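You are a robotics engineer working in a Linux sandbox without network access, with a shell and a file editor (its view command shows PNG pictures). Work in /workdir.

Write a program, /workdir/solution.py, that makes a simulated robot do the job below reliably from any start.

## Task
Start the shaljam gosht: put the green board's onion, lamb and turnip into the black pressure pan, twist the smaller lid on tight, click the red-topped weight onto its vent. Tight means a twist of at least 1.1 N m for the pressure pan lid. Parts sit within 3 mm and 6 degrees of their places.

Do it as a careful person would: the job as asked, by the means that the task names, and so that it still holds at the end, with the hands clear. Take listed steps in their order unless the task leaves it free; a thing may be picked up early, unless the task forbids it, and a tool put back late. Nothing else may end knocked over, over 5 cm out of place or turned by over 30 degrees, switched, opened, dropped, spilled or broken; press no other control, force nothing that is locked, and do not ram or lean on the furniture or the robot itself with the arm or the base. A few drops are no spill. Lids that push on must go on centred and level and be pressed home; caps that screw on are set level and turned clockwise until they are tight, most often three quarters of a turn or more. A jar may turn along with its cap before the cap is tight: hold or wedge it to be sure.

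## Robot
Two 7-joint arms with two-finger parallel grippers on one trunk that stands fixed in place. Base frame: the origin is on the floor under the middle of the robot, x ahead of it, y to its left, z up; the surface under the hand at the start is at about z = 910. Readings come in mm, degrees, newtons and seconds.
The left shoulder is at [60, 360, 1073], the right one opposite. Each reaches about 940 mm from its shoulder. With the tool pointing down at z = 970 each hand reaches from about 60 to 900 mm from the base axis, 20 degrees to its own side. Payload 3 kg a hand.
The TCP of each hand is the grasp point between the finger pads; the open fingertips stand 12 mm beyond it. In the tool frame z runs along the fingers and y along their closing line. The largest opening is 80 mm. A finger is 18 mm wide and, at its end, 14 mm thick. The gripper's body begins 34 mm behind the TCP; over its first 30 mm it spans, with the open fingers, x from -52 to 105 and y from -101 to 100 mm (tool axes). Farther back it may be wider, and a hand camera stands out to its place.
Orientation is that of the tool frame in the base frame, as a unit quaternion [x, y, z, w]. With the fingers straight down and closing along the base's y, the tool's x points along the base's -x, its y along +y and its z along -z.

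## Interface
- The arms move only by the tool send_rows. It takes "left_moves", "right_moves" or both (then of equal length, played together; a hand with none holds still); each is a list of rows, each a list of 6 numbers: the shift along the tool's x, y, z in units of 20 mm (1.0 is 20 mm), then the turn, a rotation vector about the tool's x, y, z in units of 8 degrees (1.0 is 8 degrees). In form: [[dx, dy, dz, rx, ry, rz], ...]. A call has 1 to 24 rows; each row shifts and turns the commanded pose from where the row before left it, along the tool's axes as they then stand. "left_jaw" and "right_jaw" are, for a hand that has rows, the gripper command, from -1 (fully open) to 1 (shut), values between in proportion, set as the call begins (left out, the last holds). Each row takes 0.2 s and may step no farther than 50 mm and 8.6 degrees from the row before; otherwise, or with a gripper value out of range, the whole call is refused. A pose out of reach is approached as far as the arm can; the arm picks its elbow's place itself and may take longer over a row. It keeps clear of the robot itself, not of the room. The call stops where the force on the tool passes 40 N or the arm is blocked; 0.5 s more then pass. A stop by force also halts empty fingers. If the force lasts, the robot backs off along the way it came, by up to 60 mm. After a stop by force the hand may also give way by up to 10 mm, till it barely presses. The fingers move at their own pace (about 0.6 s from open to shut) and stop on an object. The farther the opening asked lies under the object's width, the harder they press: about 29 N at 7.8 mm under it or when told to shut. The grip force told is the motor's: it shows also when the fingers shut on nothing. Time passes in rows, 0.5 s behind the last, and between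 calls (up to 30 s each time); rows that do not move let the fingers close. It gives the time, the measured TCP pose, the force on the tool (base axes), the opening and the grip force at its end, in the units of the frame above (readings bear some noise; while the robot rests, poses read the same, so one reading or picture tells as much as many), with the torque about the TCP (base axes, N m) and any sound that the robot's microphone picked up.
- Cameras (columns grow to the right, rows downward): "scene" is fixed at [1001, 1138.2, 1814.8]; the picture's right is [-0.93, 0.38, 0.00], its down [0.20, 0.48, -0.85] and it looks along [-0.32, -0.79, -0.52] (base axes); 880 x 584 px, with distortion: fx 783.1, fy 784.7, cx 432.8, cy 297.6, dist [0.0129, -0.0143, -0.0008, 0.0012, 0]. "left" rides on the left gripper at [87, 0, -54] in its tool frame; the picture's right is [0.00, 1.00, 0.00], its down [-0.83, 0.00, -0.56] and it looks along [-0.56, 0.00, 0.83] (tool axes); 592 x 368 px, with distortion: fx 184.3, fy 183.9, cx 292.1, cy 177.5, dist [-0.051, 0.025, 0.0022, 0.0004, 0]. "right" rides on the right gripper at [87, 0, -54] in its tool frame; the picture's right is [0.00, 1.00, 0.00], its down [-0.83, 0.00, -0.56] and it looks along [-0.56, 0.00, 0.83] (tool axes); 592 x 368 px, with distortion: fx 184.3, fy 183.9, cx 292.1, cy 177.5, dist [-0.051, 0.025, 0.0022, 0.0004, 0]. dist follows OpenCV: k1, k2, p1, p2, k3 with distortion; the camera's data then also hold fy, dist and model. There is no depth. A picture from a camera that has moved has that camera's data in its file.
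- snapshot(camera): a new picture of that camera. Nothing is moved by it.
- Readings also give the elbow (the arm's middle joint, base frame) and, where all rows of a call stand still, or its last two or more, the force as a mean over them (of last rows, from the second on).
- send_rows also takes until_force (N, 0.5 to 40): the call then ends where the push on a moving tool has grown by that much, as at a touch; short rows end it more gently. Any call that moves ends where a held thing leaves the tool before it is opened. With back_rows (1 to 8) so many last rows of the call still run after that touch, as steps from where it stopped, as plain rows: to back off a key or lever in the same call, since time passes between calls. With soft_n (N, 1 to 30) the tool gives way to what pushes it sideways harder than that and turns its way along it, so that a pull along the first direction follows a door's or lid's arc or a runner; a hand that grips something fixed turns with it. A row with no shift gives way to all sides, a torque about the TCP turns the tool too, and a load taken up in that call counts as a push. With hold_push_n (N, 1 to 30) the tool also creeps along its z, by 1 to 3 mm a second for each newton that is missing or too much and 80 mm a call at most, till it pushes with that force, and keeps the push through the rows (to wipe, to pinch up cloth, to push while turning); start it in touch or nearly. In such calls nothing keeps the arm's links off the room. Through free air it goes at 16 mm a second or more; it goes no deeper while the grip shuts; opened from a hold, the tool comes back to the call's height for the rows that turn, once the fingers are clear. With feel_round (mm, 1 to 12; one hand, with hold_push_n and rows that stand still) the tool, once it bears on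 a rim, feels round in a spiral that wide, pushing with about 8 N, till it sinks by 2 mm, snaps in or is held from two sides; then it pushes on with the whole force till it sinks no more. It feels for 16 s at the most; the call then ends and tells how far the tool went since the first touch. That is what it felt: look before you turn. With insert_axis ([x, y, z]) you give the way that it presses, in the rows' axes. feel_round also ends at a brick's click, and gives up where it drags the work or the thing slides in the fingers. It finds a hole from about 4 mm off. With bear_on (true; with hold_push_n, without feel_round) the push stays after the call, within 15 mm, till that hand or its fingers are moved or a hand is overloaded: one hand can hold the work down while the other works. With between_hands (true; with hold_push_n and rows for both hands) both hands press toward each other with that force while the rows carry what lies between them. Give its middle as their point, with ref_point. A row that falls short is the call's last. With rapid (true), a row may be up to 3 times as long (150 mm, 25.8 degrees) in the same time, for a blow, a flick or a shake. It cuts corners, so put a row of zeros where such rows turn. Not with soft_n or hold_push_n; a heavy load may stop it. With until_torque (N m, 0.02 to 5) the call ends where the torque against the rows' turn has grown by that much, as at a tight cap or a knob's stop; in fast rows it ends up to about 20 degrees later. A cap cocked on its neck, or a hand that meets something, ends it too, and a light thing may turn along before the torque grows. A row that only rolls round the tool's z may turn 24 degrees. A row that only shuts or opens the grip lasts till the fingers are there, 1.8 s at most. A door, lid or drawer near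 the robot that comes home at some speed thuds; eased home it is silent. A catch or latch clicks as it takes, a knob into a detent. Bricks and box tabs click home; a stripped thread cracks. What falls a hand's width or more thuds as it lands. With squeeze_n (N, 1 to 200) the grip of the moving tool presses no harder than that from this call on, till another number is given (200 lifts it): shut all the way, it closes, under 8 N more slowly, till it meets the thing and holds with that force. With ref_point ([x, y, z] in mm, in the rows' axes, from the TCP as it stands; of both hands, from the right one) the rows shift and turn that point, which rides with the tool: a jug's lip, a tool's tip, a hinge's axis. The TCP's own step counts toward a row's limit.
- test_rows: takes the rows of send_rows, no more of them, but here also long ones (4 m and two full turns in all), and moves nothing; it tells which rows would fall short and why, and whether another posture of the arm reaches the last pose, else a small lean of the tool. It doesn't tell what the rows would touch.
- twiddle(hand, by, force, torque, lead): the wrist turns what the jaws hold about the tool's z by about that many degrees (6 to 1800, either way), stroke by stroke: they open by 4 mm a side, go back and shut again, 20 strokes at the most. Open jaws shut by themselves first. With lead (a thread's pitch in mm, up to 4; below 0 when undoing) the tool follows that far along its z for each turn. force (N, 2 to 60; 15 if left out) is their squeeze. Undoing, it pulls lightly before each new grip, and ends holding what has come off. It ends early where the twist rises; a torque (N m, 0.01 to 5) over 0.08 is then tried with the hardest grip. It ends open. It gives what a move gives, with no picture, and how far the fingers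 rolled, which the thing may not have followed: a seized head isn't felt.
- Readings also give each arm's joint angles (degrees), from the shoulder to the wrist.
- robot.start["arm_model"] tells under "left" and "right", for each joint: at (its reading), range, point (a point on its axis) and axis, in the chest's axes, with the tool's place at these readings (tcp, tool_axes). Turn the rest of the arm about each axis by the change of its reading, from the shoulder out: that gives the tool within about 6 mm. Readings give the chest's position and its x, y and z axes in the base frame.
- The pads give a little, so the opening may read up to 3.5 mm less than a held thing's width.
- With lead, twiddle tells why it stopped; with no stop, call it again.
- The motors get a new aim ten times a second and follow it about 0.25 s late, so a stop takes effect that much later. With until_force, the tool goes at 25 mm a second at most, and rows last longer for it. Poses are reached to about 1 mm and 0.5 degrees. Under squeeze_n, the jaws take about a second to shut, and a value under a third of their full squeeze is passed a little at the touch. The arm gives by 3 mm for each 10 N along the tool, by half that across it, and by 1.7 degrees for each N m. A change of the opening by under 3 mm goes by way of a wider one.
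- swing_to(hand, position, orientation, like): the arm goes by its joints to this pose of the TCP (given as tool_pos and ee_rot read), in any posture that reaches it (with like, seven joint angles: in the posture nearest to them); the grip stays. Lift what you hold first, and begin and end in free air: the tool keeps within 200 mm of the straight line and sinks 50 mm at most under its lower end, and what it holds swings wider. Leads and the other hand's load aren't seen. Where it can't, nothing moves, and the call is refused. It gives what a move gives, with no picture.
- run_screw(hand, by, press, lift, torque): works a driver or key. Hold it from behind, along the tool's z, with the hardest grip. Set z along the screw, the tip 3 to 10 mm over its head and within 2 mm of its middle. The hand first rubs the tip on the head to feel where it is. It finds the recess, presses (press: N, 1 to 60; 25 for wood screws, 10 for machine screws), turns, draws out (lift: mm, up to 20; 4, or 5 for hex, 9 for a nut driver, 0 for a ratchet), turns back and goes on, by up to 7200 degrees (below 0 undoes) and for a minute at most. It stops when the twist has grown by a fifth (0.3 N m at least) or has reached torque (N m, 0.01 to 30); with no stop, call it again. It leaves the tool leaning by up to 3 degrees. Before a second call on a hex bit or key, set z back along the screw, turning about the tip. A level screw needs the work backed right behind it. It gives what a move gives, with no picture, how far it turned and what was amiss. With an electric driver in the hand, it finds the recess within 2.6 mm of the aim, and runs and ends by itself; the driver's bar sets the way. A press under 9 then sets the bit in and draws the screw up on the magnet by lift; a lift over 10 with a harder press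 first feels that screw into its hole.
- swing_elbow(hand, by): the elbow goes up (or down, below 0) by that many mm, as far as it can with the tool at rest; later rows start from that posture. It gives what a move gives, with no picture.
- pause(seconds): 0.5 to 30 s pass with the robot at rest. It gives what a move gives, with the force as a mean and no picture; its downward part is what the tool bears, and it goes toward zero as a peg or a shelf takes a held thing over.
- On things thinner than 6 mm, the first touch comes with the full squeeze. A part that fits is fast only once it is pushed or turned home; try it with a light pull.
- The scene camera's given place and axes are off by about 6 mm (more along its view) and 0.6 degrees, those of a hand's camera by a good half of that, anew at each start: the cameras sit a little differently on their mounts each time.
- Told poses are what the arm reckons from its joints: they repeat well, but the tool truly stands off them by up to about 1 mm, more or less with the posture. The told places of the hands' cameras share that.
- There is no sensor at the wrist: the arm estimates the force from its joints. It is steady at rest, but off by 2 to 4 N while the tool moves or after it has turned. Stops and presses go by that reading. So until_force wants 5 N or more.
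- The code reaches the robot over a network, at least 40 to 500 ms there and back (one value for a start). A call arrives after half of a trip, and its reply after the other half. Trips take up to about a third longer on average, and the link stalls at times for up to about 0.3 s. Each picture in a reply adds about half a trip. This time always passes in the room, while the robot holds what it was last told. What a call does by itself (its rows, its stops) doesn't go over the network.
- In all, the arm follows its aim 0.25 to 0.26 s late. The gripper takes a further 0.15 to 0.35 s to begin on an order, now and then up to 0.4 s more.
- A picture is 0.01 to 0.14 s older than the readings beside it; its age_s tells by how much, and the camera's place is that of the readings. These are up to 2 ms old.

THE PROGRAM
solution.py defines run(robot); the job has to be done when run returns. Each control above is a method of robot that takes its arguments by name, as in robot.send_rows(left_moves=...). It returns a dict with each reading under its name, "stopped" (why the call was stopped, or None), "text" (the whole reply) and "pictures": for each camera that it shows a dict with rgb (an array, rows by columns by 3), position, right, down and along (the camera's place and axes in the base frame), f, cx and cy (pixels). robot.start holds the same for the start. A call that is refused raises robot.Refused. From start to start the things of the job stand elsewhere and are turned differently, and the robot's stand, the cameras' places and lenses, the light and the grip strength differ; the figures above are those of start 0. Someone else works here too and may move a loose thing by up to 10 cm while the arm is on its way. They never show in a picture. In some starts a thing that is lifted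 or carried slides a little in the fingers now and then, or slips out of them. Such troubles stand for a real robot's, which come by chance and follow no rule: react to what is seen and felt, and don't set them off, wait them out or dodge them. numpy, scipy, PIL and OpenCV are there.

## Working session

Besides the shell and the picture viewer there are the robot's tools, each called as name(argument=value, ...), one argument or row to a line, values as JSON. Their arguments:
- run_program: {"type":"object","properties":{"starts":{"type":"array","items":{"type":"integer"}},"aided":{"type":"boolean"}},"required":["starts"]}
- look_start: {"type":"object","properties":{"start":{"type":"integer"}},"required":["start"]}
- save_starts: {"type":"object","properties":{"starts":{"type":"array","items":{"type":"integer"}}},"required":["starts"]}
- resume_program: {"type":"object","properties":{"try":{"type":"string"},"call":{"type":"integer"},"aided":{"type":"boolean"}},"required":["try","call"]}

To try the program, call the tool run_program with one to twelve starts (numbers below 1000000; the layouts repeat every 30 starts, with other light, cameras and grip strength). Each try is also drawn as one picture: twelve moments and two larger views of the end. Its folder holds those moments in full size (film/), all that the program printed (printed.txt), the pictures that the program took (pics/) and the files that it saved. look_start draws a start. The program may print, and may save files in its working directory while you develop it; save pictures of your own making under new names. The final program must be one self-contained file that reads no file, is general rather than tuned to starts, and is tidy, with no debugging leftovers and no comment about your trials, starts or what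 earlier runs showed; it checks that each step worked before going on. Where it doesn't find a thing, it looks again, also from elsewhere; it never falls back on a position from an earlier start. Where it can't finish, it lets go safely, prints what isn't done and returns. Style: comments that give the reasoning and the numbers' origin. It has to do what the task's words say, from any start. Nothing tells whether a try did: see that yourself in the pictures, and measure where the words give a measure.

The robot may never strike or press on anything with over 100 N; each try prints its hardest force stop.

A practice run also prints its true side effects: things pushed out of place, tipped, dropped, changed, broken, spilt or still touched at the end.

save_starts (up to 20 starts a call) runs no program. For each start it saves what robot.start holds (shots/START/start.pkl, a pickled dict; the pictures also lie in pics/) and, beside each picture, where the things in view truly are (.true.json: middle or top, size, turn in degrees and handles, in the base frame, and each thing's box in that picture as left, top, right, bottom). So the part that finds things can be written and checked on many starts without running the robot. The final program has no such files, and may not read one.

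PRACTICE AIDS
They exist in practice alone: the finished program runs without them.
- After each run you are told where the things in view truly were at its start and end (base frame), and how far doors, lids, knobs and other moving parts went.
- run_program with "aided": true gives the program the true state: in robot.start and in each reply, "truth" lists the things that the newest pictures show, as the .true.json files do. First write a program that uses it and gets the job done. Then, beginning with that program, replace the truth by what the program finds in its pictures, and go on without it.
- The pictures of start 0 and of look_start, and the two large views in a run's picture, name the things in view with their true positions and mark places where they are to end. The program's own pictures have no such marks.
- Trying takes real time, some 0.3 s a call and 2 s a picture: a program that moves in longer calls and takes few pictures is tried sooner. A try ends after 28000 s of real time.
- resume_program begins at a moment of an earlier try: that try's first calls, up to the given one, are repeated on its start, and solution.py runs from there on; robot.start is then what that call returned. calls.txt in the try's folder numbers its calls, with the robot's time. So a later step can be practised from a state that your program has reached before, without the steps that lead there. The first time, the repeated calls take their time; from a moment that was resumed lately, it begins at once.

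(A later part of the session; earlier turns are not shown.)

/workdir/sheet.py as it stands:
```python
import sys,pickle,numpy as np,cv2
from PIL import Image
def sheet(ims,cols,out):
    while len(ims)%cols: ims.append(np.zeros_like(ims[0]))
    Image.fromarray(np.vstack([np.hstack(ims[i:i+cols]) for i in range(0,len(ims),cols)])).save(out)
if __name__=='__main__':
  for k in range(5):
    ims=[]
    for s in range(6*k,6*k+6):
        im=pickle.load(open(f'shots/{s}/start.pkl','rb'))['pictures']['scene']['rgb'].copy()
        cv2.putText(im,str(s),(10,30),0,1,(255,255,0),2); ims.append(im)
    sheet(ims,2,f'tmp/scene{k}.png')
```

run_program(
  starts=[0,4,9,23],
  aided=true,
)

```text
start 0: the program ran to its end; ended at 34 s after 25 calls; force stops 0; side effects: none; picture: runs/009_start0/film.png
truly, at the start (base frame, mm): black pressure pan middle [517.0, -99.0, 958.0], turned 87.0 degrees; onion wedge middle [426.0, 332.0, 932.0], turned -58.0 degrees; onion wedge middle [552.0, 308.0, 932.0], turned 8.0 degrees; onion wedge middle [610.0, 141.0, 928.0], turned -140.0 degrees; lamb morsel middle [486.0, 350.0, 932.0], turned 16.0 degrees; lamb morsel middle [408.0, 62.0, 923.0], turned -130.0 degrees; lamb morsel middle [375.0, 252.0, 924.0], turned 49.0 degrees; lamb morsel middle [495.0, 121.0, 932.0], turned -85.0 degrees; turnip cube middle [370.0, 351.0, 922.0], turned -178.0 degrees; turnip cube middle [557.0, 253.0, 931.0], turned -97.0 degrees; turnip cube middle [557.0, 187.0, 930.0], turned -82.0 degrees; turnip cube middle [382.0, -24.0, 922.0], turned -167.0 degrees; pressure pan lid middle [485.0, -409.0, 937.0], turned 129.0 degrees; vent weight middle [378.0, -125.0, 926.0], turned -162.0 degrees; front left knob middle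 [660.0, -400.0, 930.0], turned to 0.0 degrees (shut 0.0, open 240.0); green prep board middle [495.0, 220.0, 914.0], turned -90.0 degrees
truly, at the end (base frame, mm): black pressure pan middle [517.0, -99.0, 958.0], turned 87.0 degrees; onion wedge middle [426.0, 332.0, 932.0], turned -58.0 degrees; onion wedge middle [552.0, 308.0, 932.0], turned 8.0 degrees; onion wedge middle [610.0, 141.0, 928.0], turned -140.0 degrees; lamb morsel middle [486.0, 350.0, 932.0], turned 16.0 degrees; lamb morsel middle [408.0, 62.0, 923.0], turned -130.0 degrees; lamb morsel middle [375.0, 252.0, 924.0], turned 49.0 degrees; lamb morsel middle [495.0, 121.0, 932.0], turned -85.0 degrees; turnip cube middle [370.0, 351.0, 922.0], turned -178.0 degrees; turnip cube middle [557.0, 253.0, 931.0], turned -97.0 degrees; turnip cube middle [557.0, 187.0, 930.0], turned -82.0 degrees; turnip cube middle [382.0, -24.0, 922.0], turned -167.0 degrees; pressure pan lid middle [485.0, -409.0, 937.0], turned 129.0 degrees; vent weight middle [378.0, -125.0, 926.0], turned -162.0 degrees; green prep board middle [495.0, 220.0, 914.0], turned -90.0 degrees; front left knob middle [660.0, -400.0, 930.0], turned to 0.0 degrees (shut 0.0, open 240.0)
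truly, parts that move: front left knob turns from 0 (shut) to 240 (open) degrees: 0 at the start, 0 to 0 on the way, 0 at the end; back left knob turns from 0 (shut) to 240 (open) degrees: 0 at the start, 0 to 0 on the way, 0 at the end

start 4: the program ran to its end; ended at 36 s after 25 calls; force stops 0; side effects: none; picture: runs/009_start4/film.png
truly, at the start (base frame, mm): black pressure pan middle [505.0, -164.0, 958.0], turned -90.0 degrees; onion wedge middle [398.0, 190.0, 932.0], turned 47.0 degrees; onion wedge middle [453.0, 171.0, 932.0], turned 91.0 degrees; onion wedge middle [380.0, 10.0, 928.0], turned 56.0 degrees; lamb morsel middle [367.0, 255.0, 923.0], turned 62.0 degrees; lamb morsel middle [443.0, 109.0, 932.0], turned -23.0 degrees; lamb morsel middle [379.0, 86.0, 928.0], turned 57.0 degrees; lamb morsel middle [495.0, 21.0, 932.0], turned -85.0 degrees; turnip cube middle [555.0, 253.0, 931.0], turned 51.0 degrees; turnip cube middle [557.0, 153.0, 931.0], turned -97.0 degrees; turnip cube middle [557.0, 87.0, 930.0], turned -82.0 degrees; turnip cube middle [473.0, 231.0, 931.0], turned -162.0 degrees; pressure pan lid middle [480.0, -480.0, 937.0], turned 175.0 degrees; vent weight middle [382.0, -145.0, 926.0], turned 91.0 degrees; scrap bowl middle [705.0, 205.0, 944.0], turned -90.0 degrees; green prep board middle [495.0, 120.0, 914.0], turned -90.0 degrees
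truly, at the end (base frame, mm): black pressure pan middle [505.0, -164.0, 958.0], turned -90.0 degrees; onion wedge middle [398.0, 190.0, 932.0], turned 47.0 degrees; onion wedge middle [453.0, 171.0, 932.0], turned 91.0 degrees; onion wedge middle [380.0, 10.0, 928.0], turned 56.0 degrees; lamb morsel middle [367.0, 255.0, 923.0], turned 62.0 degrees; lamb morsel middle [443.0, 109.0, 932.0], turned -23.0 degrees; lamb morsel middle [379.0, 86.0, 928.0], turned 57.0 degrees; lamb morsel middle [495.0, 21.0, 932.0], turned -85.0 degrees; turnip cube middle [555.0, 253.0, 931.0], turned 51.0 degrees; turnip cube middle [557.0, 153.0, 931.0], turned -97.0 degrees; turnip cube middle [557.0, 87.0, 930.0], turned -82.0 degrees; turnip cube middle [473.0, 231.0, 931.0], turned -162.0 degrees; pressure pan lid middle [480.0, -480.0, 937.0], turned 175.0 degrees; vent weight middle [382.0, -145.0, 926.0], turned 91.0 degrees; green prep board middle [495.0, 120.0, 914.0], turned -90.0 degrees; front left knob middle [660.0, -500.0, 930.0], turned to 0.0 degrees (shut 0.0, open 240.0)
truly, parts that move: front left knob turns from 0 (shut) to 240 (open) degrees: 0 at the start, 0 to 0 on the way, 0 at the end

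start 9: the program ran to its end; ended at 35 s after 25 calls; force stops 0; side effects: none; picture: runs/009_start9/film.png
truly, at the start (base frame, mm): black pressure pan middle [397.0, -76.0, 958.0], turned 90.0 degrees; onion wedge middle [333.0, 342.0, 928.0], turned -106.0 degrees; onion wedge middle [323.0, 273.0, 923.0], turned -99.0 degrees; onion wedge middle [398.0, 342.0, 932.0], turned -18.0 degrees; lamb morsel middle [395.0, 188.0, 932.0], turned 67.0 degrees; lamb morsel middle [510.0, 143.0, 932.0], turned 95.0 degrees; lamb morsel middle [327.0, 222.0, 924.0], turned 97.0 degrees; lamb morsel middle [557.0, 27.0, 923.0], turned 135.0 degrees; turnip cube middle [568.0, 190.0, 927.0], turned -112.0 degrees; turnip cube middle [512.0, 264.0, 931.0], turned -96.0 degrees; turnip cube middle [513.0, 199.0, 930.0], turned -81.0 degrees; turnip cube middle [323.0, 165.0, 922.0], turned -160.0 degrees; pressure pan lid middle [438.0, -387.0, 937.0], turned 83.0 degrees; vent weight middle [456.0, -235.0, 926.0], turned 8.0 degrees; scrap bowl middle [655.0, 305.0, 944.0], turned -90.0 degrees; onion end middle [634.0, 305.0, 929.0], turned 29.0 degrees
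truly, at the end (base frame, mm): black pressure pan middle [397.0, -76.0, 958.0], turned 90.0 degrees; onion wedge middle [333.0, 342.0, 928.0], turned -106.0 degrees; onion wedge middle [323.0, 273.0, 923.0], turned -99.0 degrees; onion wedge middle [398.0, 342.0, 932.0], turned -18.0 degrees; lamb morsel middle [395.0, 188.0, 932.0], turned 67.0 degrees; lamb morsel middle [510.0, 143.0, 932.0], turned 95.0 degrees; lamb morsel middle [327.0, 222.0, 924.0], turned 97.0 degrees; lamb morsel middle [557.0, 27.0, 923.0], turned 135.0 degrees; turnip cube middle [568.0, 190.0, 927.0], turned -112.0 degrees; turnip cube middle [512.0, 264.0, 931.0], turned -96.0 degrees; turnip cube middle [513.0, 199.0, 930.0], turned -81.0 degrees; turnip cube middle [323.0, 165.0, 922.0], turned -160.0 degrees; pressure pan lid middle [438.0, -387.0, 937.0], turned 83.0 degrees; vent weight middle [456.0, -235.0, 926.0], turned 8.0 degrees; green prep board middle [451.0, 230.0, 914.0], turned -89.0 degrees; onion end middle [634.0, 305.0, 929.0], turned 29.0 degrees
truly, parts that move: whistle weight slides from 0 (shut) to 6 (open) mm: -0 at the start, -0 to -0 on the way, -0 at the end; front left knob turns from 0 (shut) to 240 (open) degrees: 0 at the start, 0 to 0 on the way, 0 at the end

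start 23: the program ran to its end; ended at 35 s after 25 calls; force stops 0; side effects: none; picture: runs/009_start23/film.png
truly, at the start (base frame, mm): black pressure pan middle [658.0, -122.0, 958.0], turned -91.0 degrees; onion wedge middle [648.0, 96.0, 932.0], turned 97.0 degrees; onion wedge middle [644.0, 264.0, 932.0], turned -104.0 degrees; onion wedge middle [519.0, 39.0, 923.0], turned 50.0 degrees; lamb morsel middle [520.0, 265.0, 923.0], turned 12.0 degrees; lamb morsel middle [583.0, 132.0, 932.0], turned -103.0 degrees; lamb morsel middle [761.0, 141.0, 924.0], turned 2.0 degrees; lamb morsel middle [520.0, -60.0, 923.0], turned -26.0 degrees; turnip cube middle [743.0, 310.0, 931.0], turned -47.0 degrees; turnip cube middle [707.0, 202.0, 931.0], turned -97.0 degrees; turnip cube middle [707.0, 137.0, 930.0], turned -82.0 degrees; turnip cube middle [739.0, 75.0, 931.0], turned 47.0 degrees; pressure pan lid middle [650.0, -406.0, 937.0], turned 18.0 degrees; vent weight middle [519.0, -196.0, 926.0], turned 2.0 degrees; green prep board middle [645.0, 170.0, 914.0], turned -90.0 degrees; onion end middle [834.0, 255.0, 929.0], turned 29.0 degrees
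truly, at the end (base frame, mm): black pressure pan middle [658.0, -122.0, 958.0], turned -91.0 degrees; onion wedge middle [648.0, 96.0, 932.0], turned 97.0 degrees; onion wedge middle [644.0, 264.0, 932.0], turned -104.0 degrees; onion wedge middle [519.0, 39.0, 923.0], turned 50.0 degrees; lamb morsel middle [520.0, 265.0, 923.0], turned 12.0 degrees; lamb morsel middle [583.0, 132.0, 932.0], turned -103.0 degrees; lamb morsel middle [761.0, 141.0, 924.0], turned 2.0 degrees; lamb morsel middle [520.0, -60.0, 923.0], turned -26.0 degrees; turnip cube middle [743.0, 310.0, 931.0], turned -47.0 degrees; turnip cube middle [707.0, 202.0, 931.0], turned -97.0 degrees; turnip cube middle [707.0, 137.0, 930.0], turned -82.0 degrees; turnip cube middle [739.0, 75.0, 931.0], turned 47.0 degrees; pressure pan lid middle [650.0, -406.0, 937.0], turned 18.0 degrees; vent weight middle [519.0, -196.0, 926.0], turned 2.0 degrees; green prep board middle [645.0, 170.0, 914.0], turned -90.0 degrees; front left knob middle [810.0, -450.0, 930.0], turned to 0.0 degrees (shut 0.0, open 240.0)
truly, parts that move: front left knob turns from 0 (shut) to 240 (open) degrees: 0 at the start, 0 to 0 on the way, 0 at the end
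```

```bash
cd /workdir; cat > cal.py <<'E'
import numpy as np, cv2, pickle, itertools, time
from scipy.spatial.transform import Rotation as Rot
from scipy.optimize import least_squares
COUNTER=910.
class View:
    def __init__(s,p,mount=np.zeros(6)):
        s.p=p; s.rgb=p['rgb']
        s.K=np.array([[p['f'],0,p['cx']],[0,p.get('fy',p['f']),p['cy']],[0,0,1.]]); s.d=np.array(p.get('dist',[0]*5),float)
        s.remount(mount)
    def remount(s,m):
        A=np.array([s.p['right'],s.p['down'],s.p['along']],float)
        s.pos=np.array(s.p['position'],float)+m[:3]@A
        s.R=Rot.from_rotvec(m[3:6],degrees=True).as_matrix()@A
    def proj(s,P):
        q=(np.asarray(P,float)-s.pos)@s.R.T
        z=np.maximum(q[...,2],1.)
        x,y=np.clip(q[...,0]/z,-3,3),np.clip(q[...,1]/z,-3,3); k1,k2,p1,p2,k3=s.d; r=x*x+y*y
        g=1+r*(k1+r*(k2+r*k3))
        return np.stack([s.K[0,0]*(x*g+2*p1*x*y+p2*(r+2*x*x))+s.K[0,2], s.K[1,1]*(y*g+p1*(r+2*y*y)+2*p2*x*y)+s.K[1,2]],-1)
    def ray(s,uv):
        n=cv2.undistortPointsIter(np.array(uv,float).reshape(-1,1,2),s.K,s.d,None,None,(3,50,1e-6)).reshape(-1,2)
        return np.c_[n,np.ones(len(n))]@s.R
    def at(s,uv,z):
        d=s.ray(uv); return s.pos+d*((z-s.pos[2])/d[:,2])[:,None]
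    def sample(s,img,P):
        uv=s.proj(P).astype(np.float32)
        ok=(uv[...,0]>2)&(uv[...,0]<589)&(uv[...,1]>2)&(uv[...,1]<225)
        return cv2.remap(img,uv[...,0],uv[...,1],cv2.INTER_LINEAR,borderMode=cv2.BORDER_REPLICATE),ok
def grid(c,z,half,res):
    a=np.arange(-half,half+1e-6,res)
    X,Y=np.meshgrid(c[0]+a,c[1]+a,indexing='ij')
    return np.stack([X,Y,np.full_like(X,z)],-1)
def calibrate(V,c,free=False):
    m=np.zeros(7)
    G=grid(c,COUNTER,300,1.25)
    for reach in (14,4):
        O=[]
        for v in V:
            g=np.log(cv2.cvtColor(v.rgb,cv2.COLOR_RGB2GRAY).astype(np.float32)+20)
            o,ok=v.sample(g,G)
            o=cv2.GaussianBlur(o,(0,0),1.)-cv2.GaussianBlur(o,(0,0),4)
            O.append((o,ok&(np.linalg.norm(G-v.pos,axis=2)<1.6*(v.pos[2]-COUNTER))))
        M=[];h=14;H=h+reach
        for i,j in itertools.combinations(range(len(V)),2):
            (a,oa),(b,ob)=O[i],O[j]; pa=[];pb=[]
            both=cv2.erode((oa&ob).astype(np.uint8),np.ones((2*h+1,2*h+1)))
            for r,q in itertools.product(range(H,len(a)-H,h),repeat=2):
                t=a[r-h:r+h+1,q-h:q+h+1]
                if not both[r,q] or np.abs(t).max()>.25: continue
                s=cv2.matchTemplate(b[r-H:r+H+1,q-H:q+H+1],t,cv2.TM_CCOEFF_NORMED)
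                y,x=np.unravel_index(s.argmax(),s.shape)
                if s[y,x]<.55 or min(x,y)==0 or max(x,y)==2*reach: continue
                f=lambda u:(u[0]-u[2])/(2*(u[0]-2*u[1]+u[2]))
                d=np.array([y-reach+f(s[y-1:y+2,x]),x-reach+f(s[y,x-1:x+2]),0])*1.25
                pa.append(G[r,q]);pb.append(G[r,q]+d)
            if pa: M.append((V[i],V[i].proj(pa),V[j],V[j].proj(pb)))
        def res(m):
            for v in V: v.remount(m)
            z=COUNTER+m[6]
            return np.concatenate([(a.at(u,z)-b.at(w,z))[:,:2].ravel() for a,u,b,w in M]+[m/[10,10,10,1,1,1,20 if free else .001]])
        m=least_squares(res,m,loss='soft_l1' if reach>4 else 'cauchy',f_scale=.5).x
        e=res(m)
    print(len(e)//2,'med',np.median(np.abs(e)).round(2),'inl',(np.abs(e)<1).mean().round(2),m.round(2))
    return m
if __name__=='__main__':
    np.set_printoptions(suppress=True)
    from sheet import sheet
    for s in (0,4,9,23):
        S=pickle.load(open(f'runs/009_start{s}/survey.pkl','rb'))
        for h in('left','right'):
            V=[View(p[0]) for p in S[h][1:]]
            t=time.time()
            for fr in (False,True): calibrate(V,np.mean([v.pos for v in V],0),fr)
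            print(s,h,time.time()-t)
    S=pickle.load(open(f'runs/009_start9/survey.pkl','rb'))
    sheet([cv2.resize(p[0]['rgb'][:300],None,fx=.85,fy=.85,interpolation=cv2.INTER_AREA) for p in S['left']+S['right']],3,'tmp/a.png')
E
python cal.py
```

```text
281 med 1.45 inl 0.43 [ 0.86 -3.88  6.41 -0.12  0.03  0.85  0.  ]
280 med 0.56 inl 0.61 [-2.37 -0.93 -2.2  -0.14 -0.15  0.16 -0.37]
0 left 2.006143093109131
599 med 0.25 inl 0.9 [ 1.42  1.05  8.39 -0.2  -0.01 -0.08  0.  ]
607 med 0.19 inl 0.92 [ 1.09  2.04  6.64 -0.23 -0.06 -0.13  1.41]
0 right 2.402526378631592
330 med 1.5 inl 0.38 [-2.94 -2.68  5.08 -0.23  0.04 -1.45  0.  ]
337 med 0.53 inl 0.63 [-3.34  0.38 -4.29  0.16 -0.27 -0.04 -0.88]
4 left 2.0777101516723633
696 med 0.27 inl 0.89 [ 1.57 -0.58 -4.41  0.34  0.02 -0.27 -0.  ]
704 med 0.26 inl 0.88 [ 1.6  -0.75 -4.04  0.34  0.03 -0.26 -0.32]
4 right 2.6761608123779297
431 med 1.61 inl 0.34 [ 2.87 -0.95 11.64 -0.46  0.72 -1.09  0.  ]
438 med 0.45 inl 0.66 [-2.06  3.98 -1.15 -0.16 -0.41  0.55  2.88]
9 left 2.55061674118042
480 med 0.2 inl 0.88 [ 2.14 -3.4  -4.12  0.13 -0.24 -0.13 -0.  ]
461 med 0.18 inl 0.87 [ 2.08 -3.5  -3.68  0.1  -0.25 -0.13 -0.46]
9 right 2.4203996658325195
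222 med 1.5 inl 0.38 [ 5.54  5.93 11.65 -2.15  0.56  0.81 -0.  ]
240 med 1.69 inl 0.4 [ 5.25  0.41 13.24 -1.31  0.45  0.43 -2.17]
23 left 2.185911178588867
515 med 0.2 inl 0.9 [ 5.86  0.38  1.74  0.17  0.22 -0.04 -0.  ]
510 med 0.2 inl 0.92 [ 5.86  0.04  2.48  0.17  0.21 -0.01 -0.61]
23 right 2.6300556659698486
```

View /workdir/tmp/a.png

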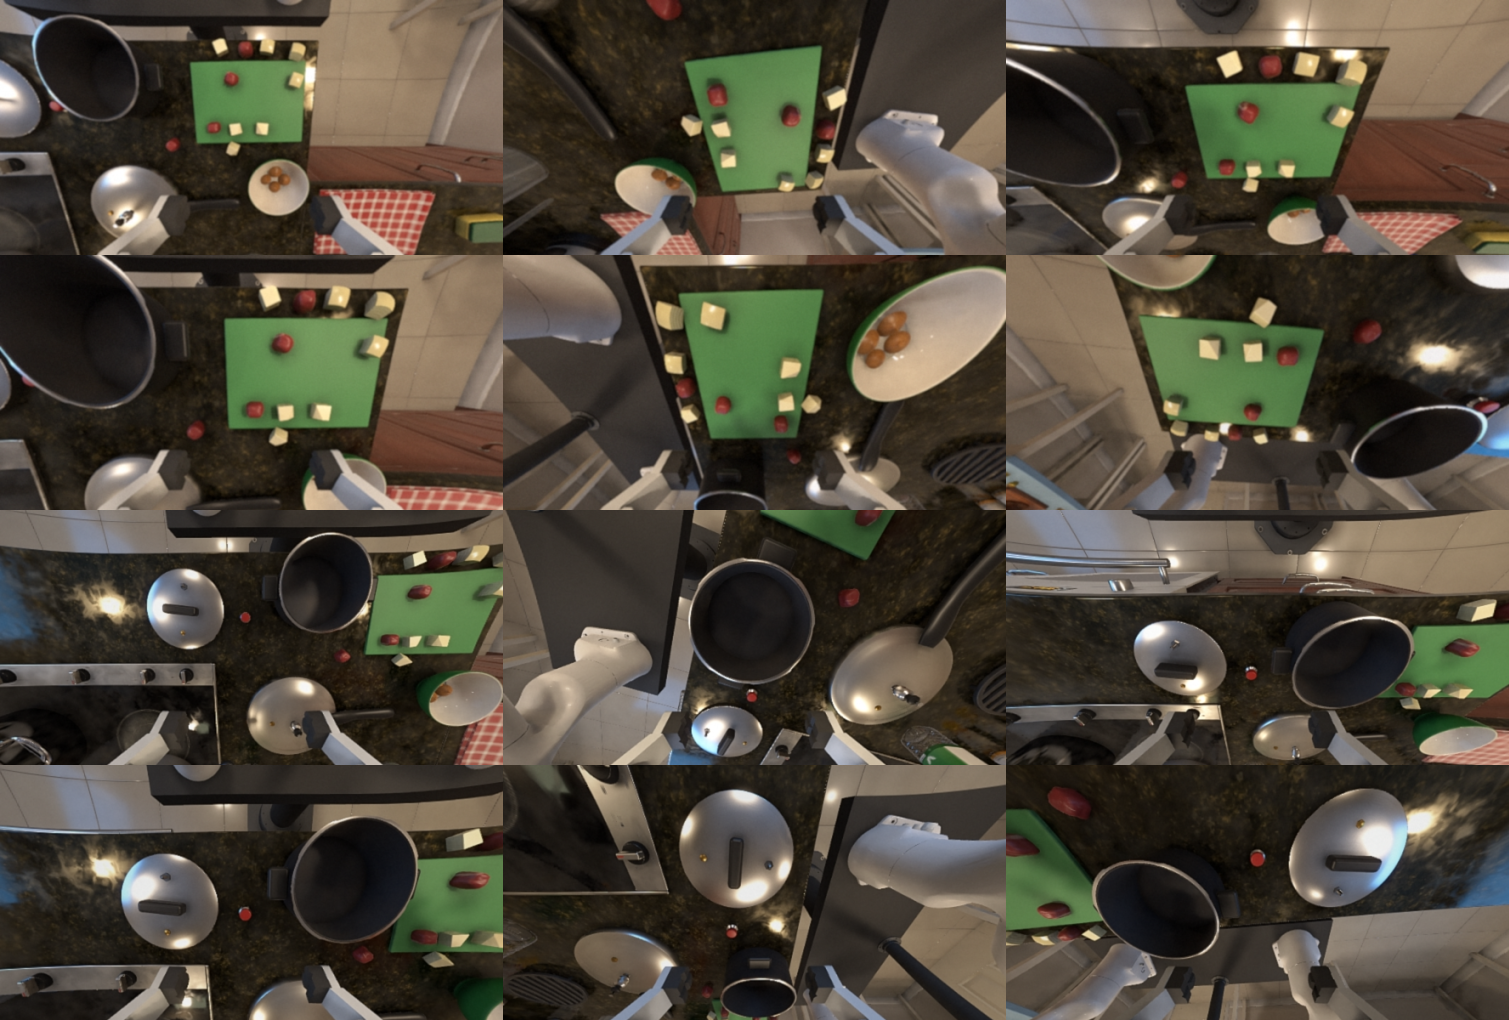

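```bash
cd /workdir; python - <<'E'
s=open('cal.py').read()
s=s.replace("""            O.append((o,ok&""","""            col=cv2.GaussianBlur(v.sample(v.rgb,G)[0].astype(np.float32),(0,0),2)
            ok&=(col.max(2)<90)&(col[...,1]<1.25*col[...,0]+5)
            O.append((o,ok&""")
s=s.replace("if s[y,x]<.55 or","if s[y,x]<.5 or")
open('cal.py','w').write(s)
E
python cal.py
```

```text
193 med 0.19 inl 0.97 [-2.5  -0.89 -2.51 -0.1  -0.19  0.22  0.  ]
178 med 0.2 inl 0.97 [-2.46 -0.93 -2.34 -0.11 -0.18  0.21 -0.11]
0 left 1.1741187572479248
548 med 0.24 inl 0.93 [ 1.44  1.16  8.49 -0.22 -0.01 -0.05  0.  ]
546 med 0.17 inl 0.93 [ 1.13  2.07  6.76 -0.25 -0.06 -0.1   1.35]
0 right 2.0504953861236572
225 med 0.24 inl 0.96 [-3.1   0.7  -5.3   0.21 -0.23 -0.03 -0.  ]
213 med 0.24 inl 0.96 [-3.11  0.68 -5.33  0.21 -0.24 -0.02 -0.02]
4 left 1.2375595569610596
616 med 0.22 inl 0.95 [ 1.56 -0.58 -4.49  0.34  0.02 -0.28 -0.  ]
613 med 0.22 inl 0.96 [ 1.56 -0.78 -4.16  0.35  0.02 -0.28 -0.29]
4 right 2.0520455837249756
235 med 0.22 inl 0.94 [-0.8   2.3   1.58 -0.14 -0.1   0.05  0.  ]
239 med 0.21 inl 0.95 [-1.66  3.47 -0.66 -0.13 -0.31  0.37  2.1 ]
9 left 1.1698153018951416
445 med 0.18 inl 0.89 [ 2.09 -3.32 -4.18  0.11 -0.25 -0.13 -0.  ]
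433 med 0.17 inl 0.89 [ 2.07 -3.48 -3.75  0.11 -0.26 -0.12 -0.39]
9 right 1.8054232597351074
169 med 0.15 inl 0.97 [ 0.86  1.09 -1.57 -0.29 -0.22  0.63 -0.  ]
168 med 0.14 inl 0.97 [ 0.93  0.99 -1.39 -0.29 -0.2   0.59 -0.22]
23 left 1.120668888092041
461 med 0.19 inl 0.92 [ 5.87  0.45  1.73  0.16  0.22 -0.02 -0.  ]
453 med 0.18 inl 0.92 [ 5.89  0.16  2.44  0.15  0.22  0.01 -0.63]
23 right 1.983363151550293
```

```bash
cd /workdir; cat > t1.py <<'E'
from cal import *
import json
from sheet import sheet
np.set_printoptions(suppress=True,precision=2,linewidth=200)
D={}
for s in range(30):
    d=pickle.load(open(f'shots/{s}/start.pkl','rb'))
    for h in('left','right'):
        v=View(d['pictures'][h])
        for t in json.load(open(f'shots/{s}/pics/000_{h}.true.json'))['things']:
            if 'size' not in t: continue
            c=np.array(t['centre']); 
            if t['name']=='vent weight': c[2]=940
            u=v.proj(c).round().astype(int)
            if 3<u[0]<588 and 3<u[1]<225: D.setdefault(t['name'],[]).append(np.median(v.rgb[u[1]-2:u[1]+3,u[0]-2:u[0]+3].reshape(-1,3),0))
        D.setdefault('palm',[]).append(np.median(v.rgb[362:,250:340].reshape(-1,3),0))
for k,a in D.items():
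    a=np.array(a)+.1; q=[2,10,50,90,98]
    print(k[:14].ljust(14),len(a),'R',np.percentile(a[:,0],q).round(),'G/R',np.percentile(a[:,1]/a[:,0],q),'B/G',np.percentile(a[:,2]/a[:,1],q))
sheet([cv2.resize(pickle.load(open(f'shots/{s}/start.pkl','rb'))['pictures']['left']['rgb'],None,fx=.5,fy=.5,interpolation=cv2.INTER_AREA) for s in range(30)],5,'tmp/a.png')
E
python t1.py
```

```text
black pressure 57 R [17. 20. 27. 45. 58.] G/R [0.85 0.86 0.91 1.   1.05] B/G [0.9  0.96 1.04 1.1  1.14]
onion wedge    131 R [112. 167. 215. 242. 255.] G/R [0.85 0.87 0.91 0.97 1.  ] B/G [0.66 0.7  0.74 0.83 0.88]
lamb morsel    187 R [ 79. 100. 135. 162. 194.] G/R [0.38 0.41 0.46 0.53 0.58] B/G [0.83 0.88 0.94 1.02 1.09]
turnip cube    204 R [110. 181. 230. 254. 255.] G/R [0.88 0.89 0.93 0.99 1.01] B/G [0.73 0.76 0.79 0.84 0.91]
green prep boa 49 R [ 59.  73.  91. 109. 220.] G/R [0.71 1.28 1.51 1.64 1.68] B/G [0.55 0.58 0.61 0.68 0.84]
palm           60 R [113. 133. 155. 174. 209.] G/R [0.9  0.92 0.94 0.99 1.01] B/G [0.89 0.93 0.98 1.02 1.04]
pressure pan l 32 R [26. 30. 45. 59. 69.] G/R [0.87 0.9  0.93 1.   1.  ] B/G [0.92 0.93 1.   1.03 1.07]
vent weight    37 R [ 20. 109. 139. 183. 202.] G/R [0.27 0.28 0.35 0.71 0.9 ] B/G [0.79 0.84 0.91 1.04 1.05]
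scrap bowl     26 R [107. 113. 132. 165. 182.] G/R [0.6  0.62 0.7  0.91 1.  ] B/G [0.49 0.51 0.64 0.91 0.94]
onion end      17 R [ 23.  29. 121. 156. 175.] G/R [0.61 0.64 0.82 2.37 2.7 ] B/G [0.45 0.46 0.56 0.67 0.7 ]
```

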